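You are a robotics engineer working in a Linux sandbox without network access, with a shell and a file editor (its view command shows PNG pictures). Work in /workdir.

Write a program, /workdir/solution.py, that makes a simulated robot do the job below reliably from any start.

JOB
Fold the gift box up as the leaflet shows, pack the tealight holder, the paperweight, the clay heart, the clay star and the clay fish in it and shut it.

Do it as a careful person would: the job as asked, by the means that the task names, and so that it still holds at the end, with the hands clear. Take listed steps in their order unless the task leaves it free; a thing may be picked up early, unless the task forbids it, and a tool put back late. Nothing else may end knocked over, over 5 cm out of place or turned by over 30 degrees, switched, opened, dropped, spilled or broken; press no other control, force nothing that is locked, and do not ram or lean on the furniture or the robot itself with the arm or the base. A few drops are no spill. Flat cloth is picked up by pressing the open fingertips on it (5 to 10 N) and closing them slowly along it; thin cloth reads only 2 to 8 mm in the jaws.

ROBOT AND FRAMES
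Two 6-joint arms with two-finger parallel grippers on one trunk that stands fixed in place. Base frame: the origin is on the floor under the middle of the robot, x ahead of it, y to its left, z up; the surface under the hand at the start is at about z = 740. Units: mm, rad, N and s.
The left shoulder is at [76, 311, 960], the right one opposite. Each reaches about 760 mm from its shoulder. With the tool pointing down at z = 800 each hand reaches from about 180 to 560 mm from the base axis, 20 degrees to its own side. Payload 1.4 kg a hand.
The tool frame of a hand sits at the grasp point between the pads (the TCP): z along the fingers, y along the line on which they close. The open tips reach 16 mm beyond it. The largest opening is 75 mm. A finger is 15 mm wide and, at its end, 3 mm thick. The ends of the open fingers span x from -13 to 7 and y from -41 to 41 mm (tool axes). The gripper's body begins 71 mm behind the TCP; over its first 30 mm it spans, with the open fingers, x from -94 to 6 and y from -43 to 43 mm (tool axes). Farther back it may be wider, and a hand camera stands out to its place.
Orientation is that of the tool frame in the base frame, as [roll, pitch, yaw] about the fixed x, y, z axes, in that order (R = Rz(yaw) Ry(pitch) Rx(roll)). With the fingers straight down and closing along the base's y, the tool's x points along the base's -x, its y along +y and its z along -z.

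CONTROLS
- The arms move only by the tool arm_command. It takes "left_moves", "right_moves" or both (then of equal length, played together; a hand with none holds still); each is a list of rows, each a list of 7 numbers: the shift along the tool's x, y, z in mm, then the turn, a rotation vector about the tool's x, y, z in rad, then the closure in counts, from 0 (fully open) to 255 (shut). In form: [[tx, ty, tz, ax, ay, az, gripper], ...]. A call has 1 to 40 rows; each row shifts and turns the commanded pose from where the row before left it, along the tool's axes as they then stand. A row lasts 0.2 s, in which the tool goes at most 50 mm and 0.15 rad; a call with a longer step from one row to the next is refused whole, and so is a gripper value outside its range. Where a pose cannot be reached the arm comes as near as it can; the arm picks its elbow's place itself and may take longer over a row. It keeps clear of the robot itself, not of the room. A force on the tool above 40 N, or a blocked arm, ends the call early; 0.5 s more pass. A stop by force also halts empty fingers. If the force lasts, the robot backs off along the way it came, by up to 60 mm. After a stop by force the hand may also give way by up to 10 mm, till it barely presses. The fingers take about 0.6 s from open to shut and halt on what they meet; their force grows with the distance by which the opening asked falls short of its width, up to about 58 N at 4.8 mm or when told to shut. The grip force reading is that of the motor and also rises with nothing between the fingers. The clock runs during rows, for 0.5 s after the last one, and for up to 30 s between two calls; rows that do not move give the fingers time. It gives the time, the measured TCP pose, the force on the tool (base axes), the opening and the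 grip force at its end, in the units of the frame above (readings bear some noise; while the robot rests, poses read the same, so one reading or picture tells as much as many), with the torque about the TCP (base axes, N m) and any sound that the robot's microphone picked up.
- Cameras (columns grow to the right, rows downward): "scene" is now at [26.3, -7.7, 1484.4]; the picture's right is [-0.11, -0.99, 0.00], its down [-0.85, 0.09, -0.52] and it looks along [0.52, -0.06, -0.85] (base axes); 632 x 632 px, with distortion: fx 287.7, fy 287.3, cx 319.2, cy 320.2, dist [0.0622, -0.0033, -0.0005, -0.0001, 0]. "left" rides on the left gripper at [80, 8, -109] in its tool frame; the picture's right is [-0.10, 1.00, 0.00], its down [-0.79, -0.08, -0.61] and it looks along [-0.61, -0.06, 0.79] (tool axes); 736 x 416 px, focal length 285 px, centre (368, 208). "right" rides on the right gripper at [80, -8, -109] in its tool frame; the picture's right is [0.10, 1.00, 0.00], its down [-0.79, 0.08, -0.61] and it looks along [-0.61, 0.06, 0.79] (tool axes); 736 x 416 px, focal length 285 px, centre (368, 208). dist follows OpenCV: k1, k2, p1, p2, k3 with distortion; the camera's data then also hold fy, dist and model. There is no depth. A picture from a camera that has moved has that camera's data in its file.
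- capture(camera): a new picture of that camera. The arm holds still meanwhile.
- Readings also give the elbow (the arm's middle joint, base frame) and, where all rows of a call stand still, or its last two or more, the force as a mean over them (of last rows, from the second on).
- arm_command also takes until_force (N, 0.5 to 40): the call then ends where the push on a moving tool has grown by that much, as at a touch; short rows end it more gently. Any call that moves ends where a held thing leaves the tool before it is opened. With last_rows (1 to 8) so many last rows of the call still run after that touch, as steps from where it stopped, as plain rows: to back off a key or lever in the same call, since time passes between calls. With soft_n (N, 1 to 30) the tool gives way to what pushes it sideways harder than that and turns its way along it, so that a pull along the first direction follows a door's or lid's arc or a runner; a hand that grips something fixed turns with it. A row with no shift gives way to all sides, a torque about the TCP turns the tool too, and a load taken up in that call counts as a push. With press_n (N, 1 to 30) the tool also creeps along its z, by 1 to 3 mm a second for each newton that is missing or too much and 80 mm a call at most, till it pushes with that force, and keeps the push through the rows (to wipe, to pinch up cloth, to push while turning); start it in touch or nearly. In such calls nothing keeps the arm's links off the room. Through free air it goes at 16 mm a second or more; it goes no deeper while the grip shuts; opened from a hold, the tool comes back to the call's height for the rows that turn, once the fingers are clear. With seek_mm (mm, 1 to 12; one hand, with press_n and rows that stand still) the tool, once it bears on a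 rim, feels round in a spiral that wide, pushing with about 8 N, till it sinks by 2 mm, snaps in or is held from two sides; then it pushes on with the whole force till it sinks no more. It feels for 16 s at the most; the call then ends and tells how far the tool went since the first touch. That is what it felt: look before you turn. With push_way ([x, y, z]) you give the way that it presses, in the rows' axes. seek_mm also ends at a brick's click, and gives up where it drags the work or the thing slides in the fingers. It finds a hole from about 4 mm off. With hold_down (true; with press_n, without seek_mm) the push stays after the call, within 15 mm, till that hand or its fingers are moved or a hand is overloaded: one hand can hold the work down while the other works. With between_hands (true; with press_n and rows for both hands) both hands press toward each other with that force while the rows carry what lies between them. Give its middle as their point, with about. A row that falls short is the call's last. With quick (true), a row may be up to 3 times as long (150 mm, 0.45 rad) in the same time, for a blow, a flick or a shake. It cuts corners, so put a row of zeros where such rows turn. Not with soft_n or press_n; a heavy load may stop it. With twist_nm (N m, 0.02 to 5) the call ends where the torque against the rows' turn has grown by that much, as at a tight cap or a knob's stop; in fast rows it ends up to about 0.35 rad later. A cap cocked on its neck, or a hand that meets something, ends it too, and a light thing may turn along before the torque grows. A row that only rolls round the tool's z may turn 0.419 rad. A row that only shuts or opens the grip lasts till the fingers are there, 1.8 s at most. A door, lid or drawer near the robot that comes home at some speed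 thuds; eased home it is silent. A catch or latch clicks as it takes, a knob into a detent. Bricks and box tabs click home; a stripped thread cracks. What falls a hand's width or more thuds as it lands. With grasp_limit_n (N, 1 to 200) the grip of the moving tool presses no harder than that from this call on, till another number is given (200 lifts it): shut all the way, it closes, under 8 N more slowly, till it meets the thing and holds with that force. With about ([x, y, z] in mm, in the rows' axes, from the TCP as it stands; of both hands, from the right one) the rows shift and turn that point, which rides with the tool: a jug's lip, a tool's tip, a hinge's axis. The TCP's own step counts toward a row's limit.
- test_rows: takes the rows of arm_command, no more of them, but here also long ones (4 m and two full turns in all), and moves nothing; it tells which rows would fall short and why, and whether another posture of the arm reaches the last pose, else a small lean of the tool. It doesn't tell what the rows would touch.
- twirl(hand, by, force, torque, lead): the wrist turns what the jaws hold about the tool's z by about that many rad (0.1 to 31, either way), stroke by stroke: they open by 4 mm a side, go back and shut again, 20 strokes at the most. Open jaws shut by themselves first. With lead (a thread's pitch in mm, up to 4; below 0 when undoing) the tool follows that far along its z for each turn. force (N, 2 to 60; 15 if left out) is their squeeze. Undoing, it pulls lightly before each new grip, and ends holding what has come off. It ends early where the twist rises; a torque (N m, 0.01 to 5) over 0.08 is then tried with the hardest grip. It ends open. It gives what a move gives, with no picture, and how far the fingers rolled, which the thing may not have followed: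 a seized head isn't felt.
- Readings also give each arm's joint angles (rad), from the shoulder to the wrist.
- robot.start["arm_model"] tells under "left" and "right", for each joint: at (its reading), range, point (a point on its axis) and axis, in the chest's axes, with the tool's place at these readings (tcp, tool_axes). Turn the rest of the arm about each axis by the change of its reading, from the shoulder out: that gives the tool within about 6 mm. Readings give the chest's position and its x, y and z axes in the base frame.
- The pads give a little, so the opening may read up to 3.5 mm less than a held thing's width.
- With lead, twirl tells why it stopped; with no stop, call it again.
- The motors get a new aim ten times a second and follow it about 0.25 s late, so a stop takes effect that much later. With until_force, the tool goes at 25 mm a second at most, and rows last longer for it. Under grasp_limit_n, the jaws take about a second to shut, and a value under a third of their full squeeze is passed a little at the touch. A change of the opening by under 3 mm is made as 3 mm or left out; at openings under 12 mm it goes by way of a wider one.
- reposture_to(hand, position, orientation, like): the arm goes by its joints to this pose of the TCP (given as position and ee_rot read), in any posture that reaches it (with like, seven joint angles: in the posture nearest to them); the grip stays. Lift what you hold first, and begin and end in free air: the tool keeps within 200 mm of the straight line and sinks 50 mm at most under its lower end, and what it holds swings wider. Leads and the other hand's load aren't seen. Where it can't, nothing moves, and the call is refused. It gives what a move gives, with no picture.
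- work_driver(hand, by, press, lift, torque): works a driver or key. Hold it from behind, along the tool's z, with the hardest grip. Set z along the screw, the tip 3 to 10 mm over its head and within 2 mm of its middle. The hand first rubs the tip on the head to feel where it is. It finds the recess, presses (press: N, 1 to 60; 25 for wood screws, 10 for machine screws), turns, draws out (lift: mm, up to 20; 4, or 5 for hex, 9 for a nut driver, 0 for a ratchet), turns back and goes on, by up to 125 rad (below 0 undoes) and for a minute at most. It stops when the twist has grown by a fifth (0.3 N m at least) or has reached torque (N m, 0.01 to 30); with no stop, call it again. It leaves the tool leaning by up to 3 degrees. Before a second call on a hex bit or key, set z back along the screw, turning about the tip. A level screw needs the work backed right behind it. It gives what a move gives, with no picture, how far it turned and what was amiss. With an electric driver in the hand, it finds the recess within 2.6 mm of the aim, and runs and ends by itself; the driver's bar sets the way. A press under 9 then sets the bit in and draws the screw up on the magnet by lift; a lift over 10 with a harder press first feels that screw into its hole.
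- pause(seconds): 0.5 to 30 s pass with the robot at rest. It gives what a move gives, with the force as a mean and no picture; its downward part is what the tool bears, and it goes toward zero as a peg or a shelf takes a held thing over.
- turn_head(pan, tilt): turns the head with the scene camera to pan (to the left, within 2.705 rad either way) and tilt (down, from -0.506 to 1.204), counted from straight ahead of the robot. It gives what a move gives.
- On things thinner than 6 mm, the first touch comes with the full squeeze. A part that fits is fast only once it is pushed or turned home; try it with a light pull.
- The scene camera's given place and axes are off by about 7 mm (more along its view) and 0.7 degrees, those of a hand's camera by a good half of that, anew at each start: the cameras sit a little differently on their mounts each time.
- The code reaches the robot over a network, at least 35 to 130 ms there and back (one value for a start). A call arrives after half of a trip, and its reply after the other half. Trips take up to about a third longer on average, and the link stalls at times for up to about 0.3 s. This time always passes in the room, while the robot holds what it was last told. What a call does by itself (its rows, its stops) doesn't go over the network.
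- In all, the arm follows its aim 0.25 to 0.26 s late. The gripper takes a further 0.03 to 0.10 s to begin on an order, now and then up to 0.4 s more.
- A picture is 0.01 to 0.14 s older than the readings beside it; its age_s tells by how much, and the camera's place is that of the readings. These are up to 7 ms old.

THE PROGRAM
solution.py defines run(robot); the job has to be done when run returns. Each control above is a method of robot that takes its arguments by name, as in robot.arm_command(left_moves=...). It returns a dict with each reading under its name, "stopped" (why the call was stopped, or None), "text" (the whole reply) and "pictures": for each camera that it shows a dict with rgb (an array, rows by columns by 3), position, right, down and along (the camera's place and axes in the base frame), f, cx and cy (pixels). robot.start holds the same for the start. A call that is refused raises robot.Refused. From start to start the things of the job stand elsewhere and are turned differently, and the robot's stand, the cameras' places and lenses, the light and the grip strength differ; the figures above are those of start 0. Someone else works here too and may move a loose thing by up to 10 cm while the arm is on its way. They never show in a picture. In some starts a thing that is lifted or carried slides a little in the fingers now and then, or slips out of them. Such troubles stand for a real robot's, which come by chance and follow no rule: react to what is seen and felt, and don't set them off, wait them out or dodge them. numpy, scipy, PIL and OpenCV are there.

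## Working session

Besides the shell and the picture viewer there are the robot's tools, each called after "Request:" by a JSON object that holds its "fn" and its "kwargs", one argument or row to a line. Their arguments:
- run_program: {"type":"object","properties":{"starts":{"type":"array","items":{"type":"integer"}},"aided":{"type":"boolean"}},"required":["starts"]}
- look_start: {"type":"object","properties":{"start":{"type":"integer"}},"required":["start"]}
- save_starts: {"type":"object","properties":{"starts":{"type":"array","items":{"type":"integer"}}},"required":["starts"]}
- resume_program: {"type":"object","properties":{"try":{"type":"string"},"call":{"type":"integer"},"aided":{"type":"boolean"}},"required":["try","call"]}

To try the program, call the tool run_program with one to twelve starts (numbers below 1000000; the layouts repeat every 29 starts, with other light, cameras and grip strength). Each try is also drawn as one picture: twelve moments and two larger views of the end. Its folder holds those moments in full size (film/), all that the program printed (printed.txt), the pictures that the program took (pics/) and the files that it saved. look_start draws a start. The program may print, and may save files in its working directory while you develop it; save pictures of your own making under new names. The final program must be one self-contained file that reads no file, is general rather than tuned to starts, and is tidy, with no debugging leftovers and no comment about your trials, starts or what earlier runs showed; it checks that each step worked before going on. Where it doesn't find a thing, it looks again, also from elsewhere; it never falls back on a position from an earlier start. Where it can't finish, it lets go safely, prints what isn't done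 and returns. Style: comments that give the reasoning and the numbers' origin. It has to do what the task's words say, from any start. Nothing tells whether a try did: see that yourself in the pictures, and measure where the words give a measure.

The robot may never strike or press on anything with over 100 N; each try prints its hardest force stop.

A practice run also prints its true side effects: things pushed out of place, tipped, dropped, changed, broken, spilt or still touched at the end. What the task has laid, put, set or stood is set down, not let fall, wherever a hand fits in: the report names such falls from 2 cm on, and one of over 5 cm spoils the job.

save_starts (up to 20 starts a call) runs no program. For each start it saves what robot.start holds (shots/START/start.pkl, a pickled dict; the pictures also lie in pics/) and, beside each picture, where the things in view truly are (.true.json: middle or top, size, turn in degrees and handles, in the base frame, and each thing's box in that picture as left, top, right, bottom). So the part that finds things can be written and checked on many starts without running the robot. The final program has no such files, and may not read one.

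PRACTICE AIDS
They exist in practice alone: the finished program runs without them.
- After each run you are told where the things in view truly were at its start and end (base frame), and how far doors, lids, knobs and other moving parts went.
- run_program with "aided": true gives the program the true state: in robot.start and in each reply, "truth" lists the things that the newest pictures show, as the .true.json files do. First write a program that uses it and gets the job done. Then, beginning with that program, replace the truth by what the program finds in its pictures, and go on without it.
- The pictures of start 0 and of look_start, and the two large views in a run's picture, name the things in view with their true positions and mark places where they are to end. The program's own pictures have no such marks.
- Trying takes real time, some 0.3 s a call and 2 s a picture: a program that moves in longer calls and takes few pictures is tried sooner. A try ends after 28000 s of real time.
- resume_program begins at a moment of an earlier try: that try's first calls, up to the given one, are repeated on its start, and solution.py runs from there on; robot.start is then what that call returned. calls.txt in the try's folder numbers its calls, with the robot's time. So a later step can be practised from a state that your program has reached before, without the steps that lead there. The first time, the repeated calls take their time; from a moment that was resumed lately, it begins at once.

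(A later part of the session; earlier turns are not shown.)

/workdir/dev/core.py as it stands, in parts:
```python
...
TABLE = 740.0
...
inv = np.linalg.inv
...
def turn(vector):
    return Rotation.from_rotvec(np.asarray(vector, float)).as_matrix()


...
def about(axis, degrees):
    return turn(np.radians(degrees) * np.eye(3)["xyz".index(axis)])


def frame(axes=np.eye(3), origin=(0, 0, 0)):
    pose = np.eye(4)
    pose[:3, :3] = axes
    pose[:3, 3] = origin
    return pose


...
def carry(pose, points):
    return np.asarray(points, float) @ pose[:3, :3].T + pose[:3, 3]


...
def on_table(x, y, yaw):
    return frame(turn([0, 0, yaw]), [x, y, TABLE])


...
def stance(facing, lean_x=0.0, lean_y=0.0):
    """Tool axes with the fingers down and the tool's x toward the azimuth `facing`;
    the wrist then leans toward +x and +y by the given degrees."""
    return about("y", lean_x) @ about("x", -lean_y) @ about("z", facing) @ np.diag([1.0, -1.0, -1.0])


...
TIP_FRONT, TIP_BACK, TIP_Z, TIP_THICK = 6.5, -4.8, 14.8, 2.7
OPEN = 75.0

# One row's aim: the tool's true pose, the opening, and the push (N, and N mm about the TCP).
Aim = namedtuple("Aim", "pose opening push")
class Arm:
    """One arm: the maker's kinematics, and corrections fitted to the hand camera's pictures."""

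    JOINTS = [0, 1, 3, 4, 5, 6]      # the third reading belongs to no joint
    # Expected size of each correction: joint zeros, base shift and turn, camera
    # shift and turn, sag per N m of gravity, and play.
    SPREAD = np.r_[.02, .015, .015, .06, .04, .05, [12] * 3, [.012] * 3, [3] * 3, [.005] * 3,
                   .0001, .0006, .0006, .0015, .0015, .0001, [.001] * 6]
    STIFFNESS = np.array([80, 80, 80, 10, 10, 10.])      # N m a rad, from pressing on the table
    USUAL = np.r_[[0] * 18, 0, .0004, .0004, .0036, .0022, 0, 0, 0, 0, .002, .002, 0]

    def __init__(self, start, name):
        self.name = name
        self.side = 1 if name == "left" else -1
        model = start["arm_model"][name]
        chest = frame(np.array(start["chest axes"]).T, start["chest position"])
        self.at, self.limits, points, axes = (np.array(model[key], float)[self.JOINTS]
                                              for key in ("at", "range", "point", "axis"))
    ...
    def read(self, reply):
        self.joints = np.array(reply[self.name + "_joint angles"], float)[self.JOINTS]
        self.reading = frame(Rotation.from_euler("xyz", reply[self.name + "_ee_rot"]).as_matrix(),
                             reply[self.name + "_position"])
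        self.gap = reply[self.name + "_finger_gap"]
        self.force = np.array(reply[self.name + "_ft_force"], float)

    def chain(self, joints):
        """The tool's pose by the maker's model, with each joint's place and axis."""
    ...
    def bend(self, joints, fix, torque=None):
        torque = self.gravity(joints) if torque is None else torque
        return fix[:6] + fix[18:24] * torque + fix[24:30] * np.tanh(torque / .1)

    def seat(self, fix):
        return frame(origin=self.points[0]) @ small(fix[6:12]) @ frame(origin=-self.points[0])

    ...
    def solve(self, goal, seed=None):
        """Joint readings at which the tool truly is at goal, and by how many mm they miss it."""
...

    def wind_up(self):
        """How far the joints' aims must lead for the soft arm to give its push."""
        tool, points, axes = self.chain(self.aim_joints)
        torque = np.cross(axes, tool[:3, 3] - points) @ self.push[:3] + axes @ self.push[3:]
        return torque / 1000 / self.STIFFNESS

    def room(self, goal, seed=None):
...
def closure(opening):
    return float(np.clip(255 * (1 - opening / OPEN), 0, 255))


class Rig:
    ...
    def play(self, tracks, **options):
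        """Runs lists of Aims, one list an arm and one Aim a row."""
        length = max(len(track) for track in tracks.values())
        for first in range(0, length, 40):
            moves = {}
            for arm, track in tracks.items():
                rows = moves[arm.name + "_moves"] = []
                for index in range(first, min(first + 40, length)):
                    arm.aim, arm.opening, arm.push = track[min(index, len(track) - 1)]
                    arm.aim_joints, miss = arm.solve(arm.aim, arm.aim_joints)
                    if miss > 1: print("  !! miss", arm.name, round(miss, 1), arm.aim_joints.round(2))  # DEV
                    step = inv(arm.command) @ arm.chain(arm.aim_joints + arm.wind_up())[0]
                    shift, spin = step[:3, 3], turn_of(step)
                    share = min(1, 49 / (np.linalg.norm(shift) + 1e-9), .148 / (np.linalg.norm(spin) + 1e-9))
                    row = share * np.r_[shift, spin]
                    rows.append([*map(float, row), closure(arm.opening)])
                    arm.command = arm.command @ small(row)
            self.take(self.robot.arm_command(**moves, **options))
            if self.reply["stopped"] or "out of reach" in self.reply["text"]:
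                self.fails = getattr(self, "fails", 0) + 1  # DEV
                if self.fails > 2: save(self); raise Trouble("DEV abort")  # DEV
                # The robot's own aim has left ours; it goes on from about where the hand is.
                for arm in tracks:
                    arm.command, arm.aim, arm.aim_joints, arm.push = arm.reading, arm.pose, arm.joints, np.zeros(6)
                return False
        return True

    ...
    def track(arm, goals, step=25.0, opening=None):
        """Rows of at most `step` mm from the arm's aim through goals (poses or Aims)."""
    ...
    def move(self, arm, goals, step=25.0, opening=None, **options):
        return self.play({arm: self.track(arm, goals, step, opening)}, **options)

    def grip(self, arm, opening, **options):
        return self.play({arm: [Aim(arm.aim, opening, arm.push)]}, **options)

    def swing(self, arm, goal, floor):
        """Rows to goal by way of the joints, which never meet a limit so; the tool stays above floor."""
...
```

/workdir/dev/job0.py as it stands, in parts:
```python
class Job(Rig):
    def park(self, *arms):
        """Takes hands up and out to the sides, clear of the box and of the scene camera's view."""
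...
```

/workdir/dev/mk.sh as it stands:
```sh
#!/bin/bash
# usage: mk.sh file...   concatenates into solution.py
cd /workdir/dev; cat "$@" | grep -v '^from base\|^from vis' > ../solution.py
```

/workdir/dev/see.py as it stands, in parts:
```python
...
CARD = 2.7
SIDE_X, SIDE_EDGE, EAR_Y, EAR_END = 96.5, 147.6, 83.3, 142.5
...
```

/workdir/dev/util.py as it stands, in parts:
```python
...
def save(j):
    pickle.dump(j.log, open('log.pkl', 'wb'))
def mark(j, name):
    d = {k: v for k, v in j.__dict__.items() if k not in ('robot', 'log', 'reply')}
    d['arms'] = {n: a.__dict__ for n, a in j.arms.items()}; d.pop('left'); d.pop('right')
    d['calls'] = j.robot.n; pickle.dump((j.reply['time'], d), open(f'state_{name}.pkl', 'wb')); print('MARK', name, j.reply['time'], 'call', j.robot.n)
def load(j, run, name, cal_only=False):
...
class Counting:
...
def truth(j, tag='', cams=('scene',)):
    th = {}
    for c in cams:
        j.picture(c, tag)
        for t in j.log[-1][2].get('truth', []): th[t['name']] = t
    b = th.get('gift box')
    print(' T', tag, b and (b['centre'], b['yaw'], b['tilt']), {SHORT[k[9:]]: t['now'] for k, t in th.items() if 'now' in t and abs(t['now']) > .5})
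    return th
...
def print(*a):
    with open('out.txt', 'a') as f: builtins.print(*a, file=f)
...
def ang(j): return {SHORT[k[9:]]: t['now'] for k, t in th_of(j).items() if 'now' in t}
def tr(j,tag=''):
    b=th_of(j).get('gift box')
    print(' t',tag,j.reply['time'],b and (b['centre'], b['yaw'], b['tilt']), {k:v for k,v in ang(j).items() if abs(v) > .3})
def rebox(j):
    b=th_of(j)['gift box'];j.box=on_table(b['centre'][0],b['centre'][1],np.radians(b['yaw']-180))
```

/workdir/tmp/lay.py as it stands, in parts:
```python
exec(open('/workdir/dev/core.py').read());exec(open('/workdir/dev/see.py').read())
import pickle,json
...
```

View /workdir/tmp/m.png

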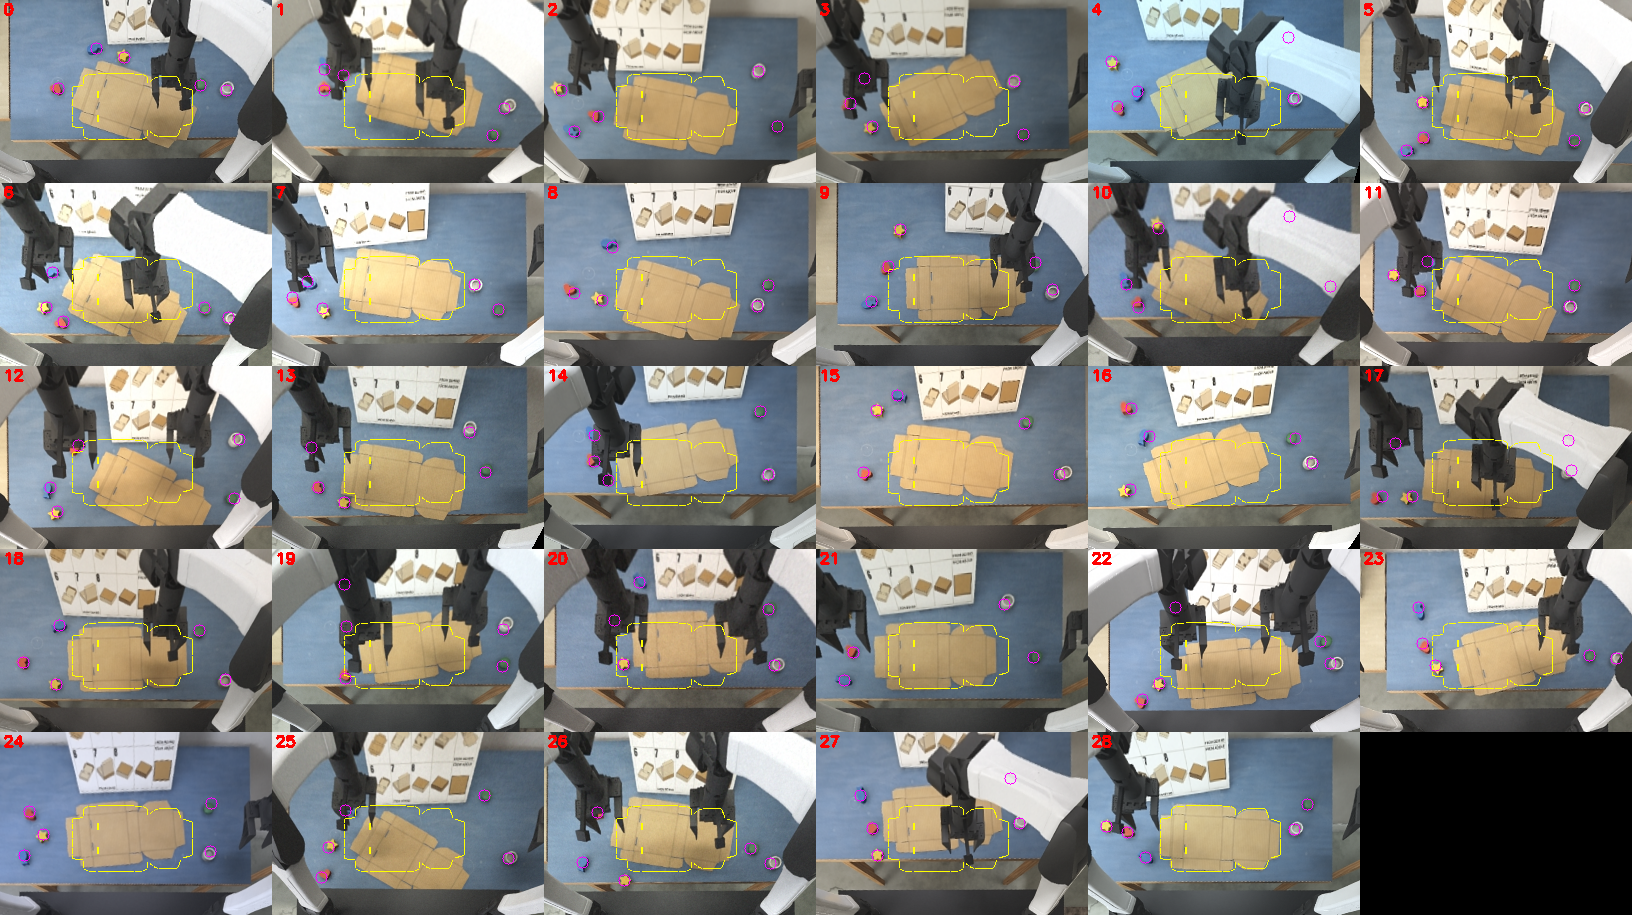

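```bash
cd /workdir; python3 - <<'E'
s=open('dev/core.py').read()
s=s.replace('''# One row's aim''','''def hand_balls(opening):
    """Balls (x, y, z, radius; tool axes) that cover a hand, measured in the other hand's pictures."""
    finger = np.array([(1, 1.5, 9, 6), (-3, 3, -4, 10), (-9, 6, -22, 16), (-10, 14, -44, 18), (-38, 14, -47, 17),
                       (-8, 16, -62, 18), (-41, 16, -62, 18), (-74, 16, -62, 18)]) + [0, opening / 2, 0, 0]
    body = [(x, y, -76, 21) for x in (-76, -44, -12) for y in (-25, 25)] \\
        + [(-44, 0, z, 34) for z in (-105, -135, -165, -195)] \\
        + [(x, 0, -122, 9) for x in (5, 25, 45, 65)] + [(87, 0, -121, 23)]
    return np.vstack([finger, finger * [1, -1, 1, 1], body])


def apart(a, b):
    """The least distance between two sets of balls."""
    return (np.linalg.norm(a[:, None, :3] - b[:, :3], axis=2) - a[:, 3:] - b[:, 3]).min()


# One row's aim''')
s=s.replace('''    def wind_up(self):
        """How far the joints' aims must lead for the soft arm to give its push."""
        tool, points, axes = self.chain(self.aim_joints)
        torque = np.cross(axes, tool[:3, 3] - points) @ self.push[:3] + axes @ self.push[3:]
        return torque / 1000 / self.STIFFNESS
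''','''    def wind_up(self, joints, push):
        """How far the joints' aims must lead for the soft arm to give that push."""
        tool, points, axes = self.chain(joints)
        torque = np.cross(axes, tool[:3, 3] - points) @ push[:3] + axes @ push[3:]
        return torque / 1000 / self.STIFFNESS

    def balls(self, joints, opening):
        """Balls that cover the hand, the wrist and the forearm."""
        tool, p, _ = self.chain(joints + self.bend(joints, self.fix))
        hand = hand_balls(opening)
        arm = [p[2] + s * (p[3] - p[2]) for s in np.linspace(0, 1, 7)] + [p[4], (p[3] + p[4]) / 2]
        centres = carry(self.seat(self.fix), np.vstack([carry(tool, hand[:, :3]), arm]))
        return np.c_[centres, np.r_[hand[:, 3], [50] * 9]]
''')
s=s.replace("arm.aim_joints + arm.wind_up())","arm.aim_joints + arm.wind_up(arm.aim_joints, arm.push))")
s=s.replace('''                    rows.append([*map(float, row), closure(arm.opening)])
''','''                    rows.append([*map(float, row), closure(arm.opening)])
                    near = apart(*[a.balls(a.aim_joints, a.opening) for a in self.arms.values()]); self.nearest = min(near, getattr(self, "nearest", 999))  # DEV
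''')
open('dev/core.py','w').write(s)
E
cat > dev/fold.py <<'E'


UP = np.array([0, 0, 1.0])


def tip_of(axes, toward, opening):
    """The lowest corner (tool axes) of the fingertip that lies toward that direction."""
    x = np.interp(axes[2, 0], [-.05, .05], [TIP_FRONT, TIP_BACK])
    return np.array([x, np.sign(axes[:, 1] @ toward) * opening / 2, TIP_Z])


class Folder(Job):
    def put(self, axes, place, opening, toward=(0, 0, 0), force=(0, 0, 0), closing=None):
        """The Aim that has one fingertip at a place, pushing with a force (all in the box frame)."""
        tip = axes @ tip_of(axes, np.array(toward, float), opening)
        push = np.r_[self.box[:3, :3] @ force, self.box[:3, :3] @ np.cross(tip, force)]
        return Aim(self.box @ frame(axes, place - tip), opening if closing is None else closing, push)

    def tip(self, arm, toward=(0, 0, 0)):
        """Where that fingertip is in the box frame."""
        pose = inv(self.box) @ arm.pose
        return carry(pose, tip_of(pose[:3, :3], np.array(toward, float), arm.gap))

    def travel(self, arm, goal, height=90):
        """Up, across and down to a goal."""
        above, over = arm.aim.copy(), goal.pose.copy()
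        for pose in (above, over):
            pose[2, 3] = max(pose[2, 3], TABLE + height)
        rows = self.track(arm, [above], 20) \
            + self.track(arm, [above] + self.swing(arm, over, TABLE + height), 40, goal.opening)[len(self.track(arm, [above], 40)):]
        self.play({arm: rows})
        self.move(arm, goal, 20)

    def hold(self, arm, x, y, axes, force=20):
        place = np.array([x, y, CARD])
        self.travel(arm, self.put(axes, place + 10 * UP, 0))
        self.move(arm, [self.put(axes, place, 0), self.put(axes, place, 0, force=-force * UP)], 9)

    def let_go(self, arm, rise=60):
        above = arm.aim.copy()
        above[2, 3] += 6
        self.move(arm, above, 12)
        above[2, 3] += rise
        self.move(arm, above, 25)

    def pinch(self, arm, hinge, out, length, axes, top=34):
        """Lifts a flat panel's edge: one finger stands by the crease, the other nips the edge, and the hand tips."""
        hinge, out = np.array(hinge, float), np.array(out, float)
        spindle, anchor = np.cross(out, UP), hinge - 5 * out + CARD * UP

        def aim(tilt, opening, press=0, rise=0, closing=None):
            return self.put(turn(np.radians(tilt) * spindle) @ axes, anchor + rise * UP, opening, -out, -press * UP, closing)

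        wide = length + 12
        self.travel(arm, aim(-4, wide, rise=10))
        self.move(arm, [aim(-4, wide), aim(-4, wide, 8)], 9)
        self.play({arm: [aim(-4, wide - 4, 8, closing=wide - 14)] * 6}, grasp_limit_n=6)
        held = arm.gap
        print("pinch", held - length, self.tip(arm, -out), self.tip(arm, out))  # DEV
        self.move(arm, aim(-4, held, 26, closing=held - 8), 9)
        self.play({arm: [aim(-4, held, 26, closing=held - 8)] * 3}, grasp_limit_n=15)
        for tilt in (16, 25, top):
            self.move(arm, aim(tilt, held, 26, closing=held - 8), 7)
            print(tilt, arm.gap, self.reply[arm.name + "_finger_force"]); tr(self)  # DEV
            if arm.gap < held - 6.5:
                break
        self.move(arm, [aim(tilt, held, 5, closing=held + 4), aim(tilt, wide, rise=6), aim(0, wide, rise=25)], 14)
        return tilt

    def push_over(self, arm, hinge, out, length, axes, rest, angle, stiffness=.085):
        """Folds a raised panel on to an angle, with the flat inner face of one finger."""
        hinge, out = np.array(hinge, float) + CARD / 2 * UP, np.array(out, float)
        aims = []
        for a in np.r_[np.arange(rest, angle - 5, 12), angle]:
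            c, s = np.cos(np.radians(a)), np.sin(np.radians(a))
            force = stiffness * min(a - rest, .4 * a + 7)
            if a < 90:
                place = hinge + (length * c + s) * out + max(min(length * s - 11, (length - 12) * s), 1) * UP
                push = -max(3.5, force) * out
            else:
                place = hinge + ((length - 12) * c + s) * out + ((length - 12) * s - c) * UP
                push = force * (c * UP - s * out)
            aims.append(self.put(axes, place, OPEN, out, push))
        start = hinge + (length + 7) * out + UP
        self.travel(arm, self.put(axes, start, OPEN, out), 45)
        self.move(arm, self.put(axes, start - 7 * out, OPEN, out), 10)
        for part in (aims[:3], aims[3:6], aims[6:]):
            self.move(arm, part, 10); tr(self); print(self.tip(arm, out), carry(inv(self.box) @ arm.aim, tip_of(axes, out, OPEN)), arm.force)  # DEV
        self.move(arm, [self.put(axes, hinge + 12 * -out + (length + 5) * UP, OPEN, out),
                        self.put(axes, hinge + 10 * out + (length + 20) * UP, OPEN, out)], 14)

    def fold_ear(self, arm, sx, sy, axes, side=79):
        """One finger leads the ear round its crease; then the jaws squeeze it against the side."""
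        inward = np.array([-sx, 0, 0.])
        lean = 45 / np.tan(np.radians(side))

        def aim(u, v, trailing, z=25):
            return self.put(axes, np.array([sx * (SIDE_X - u), sy * (EAR_Y + v), z]), u - trailing, inward)

        back = -lean - 14
        self.travel(arm, aim(back - 8, 40, back - 8))
        for part in ([aim(0, 40, back), aim(22, 36, back), aim(34, 12, back)], [aim(36, -12, back), aim(34, -32, back), aim(30, -46, back)], [aim(16.6, -50, -1.4)]):
            self.move(arm, part, 8, grasp_limit_n=12); tr(self); print(self.tip(arm, inward), arm.gap, self.reply[arm.name + "_finger_force"])  # DEV
        self.move(arm, [aim(40, -50, back), aim(40, -50, back, 75)], 15)
E
cat > dev/e11.py <<'E'
def run(robot):
    j=Folder(Counting(robot));L,R=j.left,j.right;load(j,'007','cal');truth(j)
    j.hold(R,0,-65,stance(200,0,-28));rebox(j)
    for sx,ly in ((1,15),(-1,15)):
        A=stance(90,0,ly);j.pinch(L,(sx*SIDE_X,50,0),(sx,0,0),51,A);truth(j,'',('left',));rebox(j)
        j.push_over(L,(sx*SIDE_X,50,0),(sx,0,0),51,A,ang(j)['fs' if sx>0 else 'ns'],140);truth(j,'',('left',));rebox(j);print('near',j.nearest)
    mark(j,'sides')
    for sx in (1,-1):
        j.fold_ear(L,sx,1,stance(90,0,15));truth(j,'',('left',));rebox(j);print('near',j.nearest)
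    mark(j,'fe');save(j)
E
dev/mk.sh core.py see.py job0.py fold.py util.py e11.py
```

```text
(no output)
```

Request:
{"fn": "resume_program", "kwargs": {
  "try": "runs/007_start18",
  "call": 47,
  "aided": true
}}

```text
start 18: the program crashed; ended at 138 s after 24 calls; force stops 0; side effects: none; picture: runs/020_start18/film.png
truly, at the start (base frame, mm): gift box middle [412.0, 99.0, 741.0], turned -178.0 degrees; tealight holder middle [312.0, -414.0, 749.0], turned 127.0 degrees; gift box inside top [412.0, 97.0, 743.0], turned -178.0 degrees; paperweight middle [535.0, -299.0, 749.0], turned -63.0 degrees; clay heart middle [388.0, 496.0, 748.0], turned 177.0 degrees; clay star middle [292.0, 346.0, 748.0], turned -171.0 degrees; clay fish middle [554.0, 331.0, 748.0], turned 111.0 degrees; gift box right lid wing middle [307.0, -127.0, 741.0], turned to 0.0 degrees (shut 90.0, open 0.0); gift box right back ear middle [294.0, -17.0, 741.0], turned to 0.0 degrees (shut 90.0, open 0.0); gift box lid middle [419.0, -121.0, 741.0], turned to 0.0 degrees (shut 90.0, open 0.0); gift box back wall middle [416.0, -14.0, 741.0], turned to -0.0 degrees (shut 90.0, open 0.0); gift box lid flap middle [422.0, -223.0, 741.0], turned to 0.0 degrees (shut 90.0, open 0.0); gift box right side middle [290.0, 95.0, 741.0], turned to 0.0 degrees (shut 90.0, open 0.0); gift box left lid wing middle [531.0, -120.0, 741.0], turned to 0.0 degrees (shut 90.0, open 0.0); gift box left back ear middle [538.0, -9.0, 741.0], turned to 0.0 degrees (shut 90.0, open 0.0); gift box left side middle [534.0, 102.0, 741.0], turned to 0.0 degrees (shut 90.0, open 0.0)
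truly, at the end (base frame, mm): gift box middle [375.0, 79.0, 741.0], turned -169.0 degrees; tealight holder middle [312.0, -414.0, 749.0], turned 127.0 degrees; gift box inside top [375.0, 77.0, 743.0], turned -169.0 degrees; clay heart middle [388.0, 496.0, 748.0], turned 177.0 degrees; clay star middle [292.0, 346.0, 748.0], turned -171.0 degrees; clay fish middle [554.0, 331.0, 748.0], turned 111.0 degrees; gift box back wall middle [396.0, -32.0, 741.0], turned to -0.0 degrees (shut 90.0, open 0.0); gift box right side middle [255.0, 56.0, 742.0], turned to 0.1 degrees (shut 90.0, open 0.0); gift box right front ear middle [234.0, 167.0, 742.0], turned to 0.0 degrees (shut 90.0, open 0.0); gift box left back ear middle [515.0, -9.0, 743.0], turned to 0.1 degrees (shut 90.0, open 0.0); gift box left side middle [495.0, 101.0, 743.0], turned to 2.7 degrees (shut 90.0, open 0.0); gift box front wall middle [354.0, 189.0, 742.0], turned to 0.0 degrees (shut 90.0, open 0.0); gift box right back ear middle [276.0, -54.0, 742.0], turned to 0.1 degrees (shut 90.0, open 0.0); gift box lid middle [415.0, -137.0, 741.0], turned to 0.0 degrees (shut 90.0, open 0.0); gift box wall top middle [349.0, 217.0, 742.0], turned to -0.0 degrees (shut 90.0, open 0.0); gift box left lid wing middle [526.0, -120.0, 742.0], turned to 0.1 degrees (shut 90.0, open 0.0)
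truly, parts that move: gift box right lid wing turns from 90 (shut) to 0 (open) degrees: 0 at the start, 0 to 0 on the way, 0 at the end; gift box right back ear turns from 90 (shut) to 0 (open) degrees: 0 at the start, 0 to 0.1 on the way, 0.1 at the end; gift box lid turns from 90 (shut) to 0 (open) degrees: 0 at the start, -0.1 to 0 on the way, 0 at the end; gift box back wall turns from 90 (shut) to 0 (open) degrees: -0 at the start, -0 to 0.1 on the way, -0 at the end; gift box lid flap turns from 90 (shut) to 0 (open) degrees: 0 at the start, 0 to 0 on the way, 0 at the end; gift box right side turns from 90 (shut) to 0 (open) degrees: 0 at the start, 0 to 0.1 on the way, 0.1 at the end; gift box left lid wing turns from 90 (shut) to 0 (open) degrees: 0 at the start, 0 to 0.1 on the way, 0.1 at the end; gift box left back ear turns from 90 (shut) to 0 (open) degrees: 0 at the start, 0 to 0.1 on the way, 0.1 at the end
Traceback (most recent call last):
  File "solution.py", line 736, in run
    A=stance(90,0,ly);j.pinch(L,(sx*SIDE_X,50,0),(sx,0,0),51,A);truth(j,'',('left',));rebox(j)
                      ~~~~~~~^^^^^^^^^^^^^^^^^^^^^^^^^^^^^^^^^^
  File "solution.py", line 629, in pinch
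    self.travel(arm, aim(-4, wide, rise=10))
    ~~~~~~~~~~~^^^^^^^^^^^^^^^^^^^^^^^^^^^^^
  File "solution.py", line 606, in travel
    self.move(arm, goal, 20)
    ~~~~~~~~~^^^^^^^^^^^^^^^
  File "solution.py", line 276, in move
    return self.play({arm: self.track(arm, goals, step, opening)}, **options)
           ~~~~~~~~~^^^^^^^^^^^^^^^^^^^^^^^^^^^^^^^^^^^^^^^^^^^^^^^^^^^^^^^^^
  File "solution.py", line 252, in play
    if self.fails > 2: save(self); raise Trouble("DEV abort")  # DEV
                                   ^^^^^^^^^^^^^^^^^^^^^^^^^^
<run_path>.Trouble: DEV abort
```

```bash
cd /workdir; dev/o
```

```text
11:38
 T  ([412.0, 99.0, 741.0], -178.0, 0) {}
pinch -2.8999999999999986 [100.3  51.1   0.7] [148.3  50.9  -2.2]
  !! 118.7 stopped in row 5 (left hand): the arm was blocked (hand on something outside); the commanded pose is now the measured one []
16 42.4 0.1
 t  118.7 ([412.0, 99.0, 741.0], -178.0, 0) {'fs': 2.9}
  !! 122.2 stopped in row 12 (left hand): the arm was blocked (hand on something outside); the commanded pose is now the measured one []
25 39.1 0.0
 t  122.2 ([413.0, 99.0, 741.0], -178.0, 0) {'fs': 2.7}
 T  ([404.0, 94.0, 741.0], -176.0, 0) {'fs': 2.7}
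 t  128.9 ([389.0, 85.0, 742.0], -173.0, 0) {}
[120.7  49.9   2.4] [142.5  50.   13.3] [4.7 0.  1. ]
 t  130.7 ([375.0, 79.0, 741.0], -169.0, 0) {'fs': 2.7}
[79.2 56.9 13.8] [120.8  50.   35.7] [ 4.1 -0.4 -1.5]
 t  133.1 ([375.0, 79.0, 741.0], -169.0, 0) {'fs': 2.7}
[14.  64.8  3.3] [67.3 50.  27.2] [ 4.9 -2.   2.1]
 T  ([375.0, 79.0, 741.0], -169.0, 0) {'fs': 2.7}
near 7.454756989917726
  !! 138.3 None ["left hand out of reach, approached as far as the arm can: row 3 (row 3: the arm would meet the robot's body; short by 13.0 mm and 0.0 rad)"]
    ~~~~~~~~~^^^^^^^^^^^^^^^
  File "solution.py", line 276, in move
    return self.play({arm: self.track(arm, goals, step, opening)}, **options)
           ~~~~~~~~~^^^^^^^^^^^^^^^^^^^^^^^^^^^^^^^^^^^^^^^^^^^^^^^^^^^^^^^^^
  File "solution.py", line 252, in play
    if self.fails > 2: save(self); raise Trouble("DEV abort")  # DEV
                                   ^^^^^^^^^^^^^^^^^^^^^^^^^^
<run_path>.Trouble: DEV abort
```

```bash
cd /workdir; cat > dev/film.py <<'E'
import sys,glob,cv2,numpy as np
d=glob.glob(f'/workdir/runs/{sys.argv[1]}*')[0];fs=sorted(glob.glob(d+'/film/*'))
idx=[int(i) for i in sys.argv[2:]];ims=[]
for i in idx:
    im=cv2.imread(fs[i]);h=im.shape[0];k=h/632;im=cv2.resize(im[int(170*k):int(450*k),int(130*k):int(500*k)],(555,420),interpolation=cv2.INTER_CUBIC);cv2.putText(im,fs[i].split('/')[-1],(5,15),0,.5,(0,0,255),1);ims.append(im)
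print([f.split('/')[-1] for f in fs]);cv2.imwrite('/workdir/tmp/m.png',np.hstack(ims))
E
python3 dev/film.py 020 5 7 9; grep -v '^[0-9] \|^[1-3][0-9] ' runs/020*/calls.txt | tail -26 | cut -c1-60 | paste - - - 
```

```text
['00_90s.png', '01_95s.png', '02_95s.png', '03_95s.png', '04_101s.png', '05_109s.png', '06_115s.png', '07_122s.png', '08_129s.png', '09_129s.png', '10_137s.png', '11_138s.png']
46 89.5 s capture	47 95.2 s arm_command	48 95.3 s capture
49 100.6 s arm_command	50 102.0 s arm_command	51 104.3 s arm_command
52 108.8 s arm_command	53 110.2 s arm_command	54 111.8 s arm_command
55 113.6 s arm_command	56 115.4 s arm_command	57 116.6 s arm_command
58 118.7 s arm_command	59 122.2 s arm_command	60 124.4 s arm_command
61 124.5 s capture	62 125.5 s arm_command	63 126.5 s arm_command
64 127.3 s arm_command	65 128.9 s arm_command	66 130.7 s arm_command
67 133.1 s arm_command	68 134.7 s arm_command	69 134.8 s capture
70 137.1 s arm_command	71 138.3 s arm_command	
```

View /workdir/tmp/m.png

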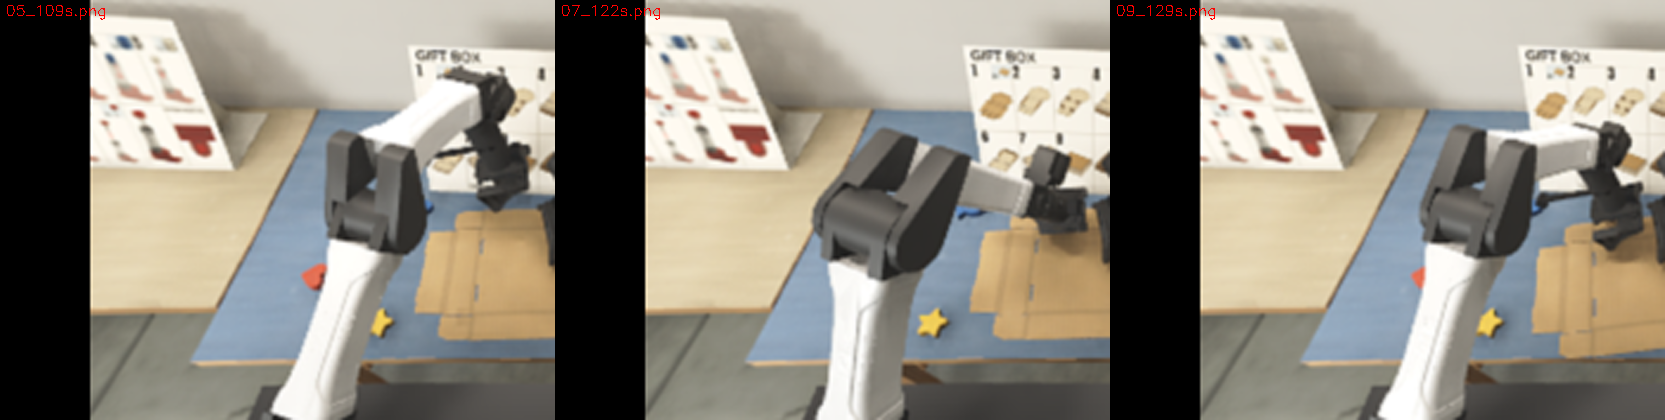

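```bash
cd /workdir; cat > tmp/lib.py <<'E'
for f in ('core','see','job0','fold'): exec(open(f'/workdir/dev/{f}.py').read())
import pickle,glob
np.set_printoptions(precision=2,suppress=True,linewidth=200)
class Fake:
    def __init__(s,n=18): s.start=pickle.load(open(f'/workdir/shots/{n}/start.pkl','rb'))
j=Folder(Fake());L,R=j.left,j.right;j.box=on_table(412,99,np.radians(2))
E
cat > tmp/w.py <<'E'
exec(open('/workdir/tmp/lib.py').read())
def w(tag,arm,A,p,f):
    a=j.put(A,np.array(p,float),55,(-p[0],0,0),(0,0,-f));q=arm.solve(a.pose)[0];dq=arm.wind_up(q,a.push);d=arm.chain(q+dq)[0][:3,3]-arm.chain(q)[0][:3,3]
    print(tag,d,np.linalg.norm(d).round(1),dq)
for t in (-4,8,16,25): w(f'far {t}',L,about('y',-t)@stance(90,0,15),(91,50,3),26)
for t in (-4,16,40): w(f'near {t}',L,stance(90,t,0),(-91,0,3),28)
w('hold',R,stance(200,0,-28),(.1,-60,3),22)
w('hold010',R,stance(250,0,-20),(40,-10,3),25)
E
python3 tmp/w.py
```

```text
far -4 [-31.55  15.57 -83.33] 90.5 [ 0.    0.15  0.07 -0.09  0.03 -0.03]
far 8 [-71.96  23.72 -80.89] 110.8 [ 0.    0.15  0.08  0.05 -0.    0.  ]
far 16 [-97.33  29.91 -83.91] 131.9 [ 0.    0.15  0.08  0.13 -0.03  0.02]
far 25 [-122.4    37.5   -91.27] 157.2 [ 0.    0.15  0.09  0.23 -0.05  0.04]
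near -4 [-52.6   16.62 -39.76] 68.0 [ 0.    0.11  0.06 -0.01 -0.17  0.01]
near 16 [ -5.31  -4.4  -50.88] 51.3 [ 0.    0.11  0.05 -0.17 -0.05 -0.03]
near 40 [ 48.25 -21.3  -91.73] 105.8 [ 0.    0.11  0.03 -0.4   0.05 -0.08]
hold [-34.26 -65.38 -81.11] 109.7 [ 0.    0.13  0.06  0.03  0.23 -0.06]
hold010 [ -34.95  -56.24 -101.16] 120.9 [ 0.    0.16  0.08  0.    0.12 -0.04]
```

```bash
cd /workdir; python3 - <<'E'
s=open('dev/fold.py').read()
a=s.index("    def pinch(");b=s.index("    def push_over(")
s=s[:a]+'''    def pinch(self, arm, hinge, out, length, axes, inset=14, top=18):
        """Lifts a flat panel's edge: one finger stands by the crease, the other nips the edge, and the hand tips."""
        hinge, out = np.array(hinge, float), np.array(out, float)
        spindle, anchor = np.cross(out, UP), hinge - inset * out + CARD * UP

        def aim(tilt, opening, press=0, rise=0, closing=None):
            return self.put(turn(np.radians(tilt) * spindle) @ axes, anchor + rise * UP, opening, -out, -press * UP, closing)

        wide = length + inset + 6
        level = -np.degrees((CARD + .4) / wide)
        self.travel(arm, aim(level, wide, rise=10))
        self.move(arm, [aim(level, wide), aim(level, wide, 24)], 9)
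        self.play({arm: [aim(level, wide - 3 * i, 24, closing=wide - 4 * i) for i in (.5, 1, 1.5, 2)]
                   + [aim(level, wide - 6, 24, closing=wide - 16)] * 5}, grasp_limit_n=14)
        held = arm.gap
        print("pinch", held - length, self.reply[arm.name + "_finger_force"], self.tip(arm, -out), self.tip(arm, out), arm.force)  # DEV
        for tilt in (6, 12, top):
            self.move(arm, aim(tilt, held, 24, closing=wide - 16), 7)
            print(tilt, arm.gap, self.reply[arm.name + "_finger_force"], arm.force); tr(self)  # DEV
        self.grip(arm, wide)
        self.move(arm, [aim(tilt, wide), aim(tilt, wide, rise=8), aim(0, wide, rise=25)], 14)
        return tilt

'''+s[b:]
open('dev/fold.py','w').write(s)
s=open('dev/core.py').read()
s=s.replace("        return torque / 1000 / self.STIFFNESS\n","""        lead = torque / 1000 / self.STIFFNESS
        return lead * min(1, self.LEAD / (np.linalg.norm(lead @ np.cross(axes, tool[:3, 3] - points)) + 1e-9))
""").replace("    USUAL = np.r_","    LEAD = 112                       # mm; an aim much farther ahead counts as a blocked arm\n    USUAL = np.r_")
s=s.replace("                for arm in tracks:\n                    arm.command, arm.aim","                for arm in self.arms.values() if self.reply['stopped'] else tracks:\n                    arm.command, arm.aim")
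open('dev/core.py','w').write(s)
E
cat > dev/e11.py <<'E'
def run(robot):
    j=Folder(Counting(robot));L,R=j.left,j.right;load(j,'007','cal');truth(j)
    for sx,ly in ((1,15),(-1,0)):
        A=stance(90,0,ly);j.pinch(L,(sx*SIDE_X,0,0),(sx,0,0),51,A);truth(j,'',('left',));rebox(j)
    j.park(L);truth(j);mark(j,'pinched')
    R.LEAD=300
    H=stance(200,0,-28);j.hold(R,0,-65,H,16)
    for f in range(18,34,2):
        ok=j.move(R,j.put(H,np.array([0,-65,CARD]),0,force=-f*UP),9);print(f,np.linalg.norm((R.command-R.reading)[:3,3]),R.force,j.tip(R))
        if not ok: break
    save(j)
E
dev/mk.sh core.py see.py job0.py fold.py util.py e11.py
```

```text
(no output)
```

Request:
{"fn": "resume_program", "kwargs": {
  "try": "runs/007_start18",
  "call": 47,
  "aided": true
}}

```text
start 18: the program ran to its end; ended at 164 s after 34 calls; force stops 0; side effects: gift is still touched; picture: runs/021_start18/film.png
truly, at the start (base frame, mm): gift box middle [412.0, 99.0, 741.0], turned -178.0 degrees; tealight holder middle [312.0, -414.0, 749.0], turned 127.0 degrees; gift box inside top [412.0, 97.0, 743.0], turned -178.0 degrees; paperweight middle [535.0, -299.0, 749.0], turned -63.0 degrees; clay heart middle [388.0, 496.0, 748.0], turned 177.0 degrees; clay star middle [292.0, 346.0, 748.0], turned -171.0 degrees; clay fish middle [554.0, 331.0, 748.0], turned 111.0 degrees; gift box right lid wing middle [307.0, -127.0, 741.0], turned to 0.0 degrees (shut 90.0, open 0.0); gift box right back ear middle [294.0, -17.0, 741.0], turned to 0.0 degrees (shut 90.0, open 0.0); gift box lid middle [419.0, -121.0, 741.0], turned to 0.0 degrees (shut 90.0, open 0.0); gift box back wall middle [416.0, -14.0, 741.0], turned to -0.0 degrees (shut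 90.0, open 0.0); gift box lid flap middle [422.0, -223.0, 741.0], turned to 0.0 degrees (shut 90.0, open 0.0); gift box right side middle [290.0, 95.0, 741.0], turned to 0.0 degrees (shut 90.0, open 0.0); gift box left lid wing middle [531.0, -120.0, 741.0], turned to 0.0 degrees (shut 90.0, open 0.0); gift box left back ear middle [538.0, -9.0, 741.0], turned to 0.0 degrees (shut 90.0, open 0.0); gift box left side middle [534.0, 102.0, 741.0], turned to 0.0 degrees (shut 90.0, open 0.0)
truly, at the end (base frame, mm): gift box middle [410.0, 99.0, 741.0], turned -178.0 degrees; tealight holder middle [312.0, -414.0, 749.0], turned 127.0 degrees; gift box inside top [410.0, 97.0, 743.0], turned -178.0 degrees; paperweight middle [535.0, -299.0, 749.0], turned -63.0 degrees; clay heart middle [388.0, 496.0, 748.0], turned 177.0 degrees; clay star middle [292.0, 346.0, 748.0], turned -171.0 degrees; clay fish middle [554.0, 331.0, 748.0], turned 111.0 degrees; gift box back wall middle [414.0, -13.0, 741.0], turned to 0.1 degrees (shut 90.0, open 0.0); gift box left back ear middle [536.0, -9.0, 744.0], turned to 0.1 degrees (shut 90.0, open 0.0); gift box right back ear middle [292.0, -17.0, 742.0], turned to 0.1 degrees (shut 90.0, open 0.0); gift box left side middle [532.0, 103.0, 745.0], turned to 6.9 degrees (shut 90.0, open 0.0); gift box lid middle [417.0, -120.0, 742.0], turned to -0.1 degrees (shut 90.0, open 0.0); gift box right side middle [288.0, 95.0, 742.0], turned to 1.7 degrees (shut 90.0, open 0.0); gift box left lid wing middle [529.0, -120.0, 742.0], turned to 0.0 degrees (shut 90.0, open 0.0); gift box front wall middle [407.0, 211.0, 742.0], turned to 0.0 degrees (shut 90.0, open 0.0); gift box right lid wing middle [306.0, -127.0, 742.0], turned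 to 0.1 degrees (shut 90.0, open 0.0)
truly, parts that move: gift box right lid wing turns from 90 (shut) to 0 (open) degrees: 0 at the start, 0 to 0.1 on the way, 0.1 at the end; gift box right back ear turns from 90 (shut) to 0 (open) degrees: 0 at the start, 0 to 0.1 on the way, 0.1 at the end; gift box lid turns from 90 (shut) to 0 (open) degrees: 0 at the start, -0.1 to 0 on the way, -0.1 at the end; gift box back wall turns from 90 (shut) to 0 (open) degrees: -0 at the start, -0 to 0.1 on the way, 0.1 at the end; gift box lid flap turns from 90 (shut) to 0 (open) degrees: 0 at the start, 0 to 0 on the way, 0 at the end; gift box right side turns from 90 (shut) to 0 (open) degrees: 0 at the start, 0 to 10.5 on the way, 1.7 at the end; gift box left lid wing turns from 90 (shut) to 0 (open) degrees: 0 at the start, 0 to 0 on the way, 0 at the end; gift box left back ear turns from 90 (shut) to 0 (open) degrees: 0 at the start, 0 to 0.1 on the way, 0.1 at the end
```

```bash
cd /workdir; dev/o
```

```text
11:41
 T  ([412.0, 99.0, 741.0], -178.0, 0) {}
pinch 16.0 9.2 [82.3  3.3 -4.5] [149.3   3.   -7.2] [ 0.4 -1.1 21.4]
6 66.5 14.3 [ 1.5 -1.2 20.6]
 t  113.3 ([413.0, 99.0, 741.0], -178.0, 0) {'fs': 10.2}
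12 65.8 10.9 [ 4.7 -1.5 16.8]
 t  114.3 ([413.0, 99.0, 741.0], -178.0, 0) {'fs': 17.5}
18 62.5 8.6 [ 0.   0.3 16.3]
 t  115.8 ([413.0, 99.0, 741.0], -178.0, 0) {'fs': 25.6}
 T  ([413.0, 99.0, 741.0], -178.0, 0) {'fs': 6.9}
pinch 14.099999999999994 12.8 [-89.1   0.3  -1.6] [-154.2    0.1   -2.7] [-1.7 -1.3 21.3]
6 64.6 11.3 [-2.4  0.7 21.7]
 t  134.8 ([412.0, 99.0, 741.0], -178.0, 0) {'ns': 10.5, 'fs': 6.9}
12 57.4 0.0 [ 0.5 -0.7 19.6]
 t  136.3 ([411.0, 99.0, 741.0], -178.0, 0) {'ns': 1.7, 'fs': 6.9}
18 54.0 0.0 [-1.5  0.9 20.3]
 t  137.4 ([410.0, 99.0, 741.0], -178.0, 0) {'ns': 1.7, 'fs': 6.9}
 T  ([410.0, 99.0, 741.0], -178.0, 0) {'ns': 1.7, 'fs': 6.9}
 T  ([410.0, 99.0, 741.0], -178.0, 0) {'ns': 1.7}
MARK pinched 148.1 call 70
18 85.67138736865968 [-3.  -1.2 17.4] [  0.6 -66.1  -1.4]
20 94.91426621751934 [ 0.6  0.7 18.9] [  0.4 -66.2  -1.9]
22 103.69288865720816 [ 0.   1.2 20.6] [ -0.5 -66.4  -2.4]
24 111.64577159944763 [ 0.   0.  23.5] [ -1.1 -67.3  -3.6]
26 119.19555772028882 [-0.4  0.8 24.5] [ -2.2 -68.4  -4.8]
28 128.13947814780724 [ 1.9  1.2 25.7] [ -3.  -68.3  -5.2]
30 136.54431918767642 [-0.2  1.8 27.8] [ -3.1 -68.9  -6.1]
32 142.58702368052317 [ 2.7  2.  28.5] [ -4.3 -69.9  -9.3]
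```

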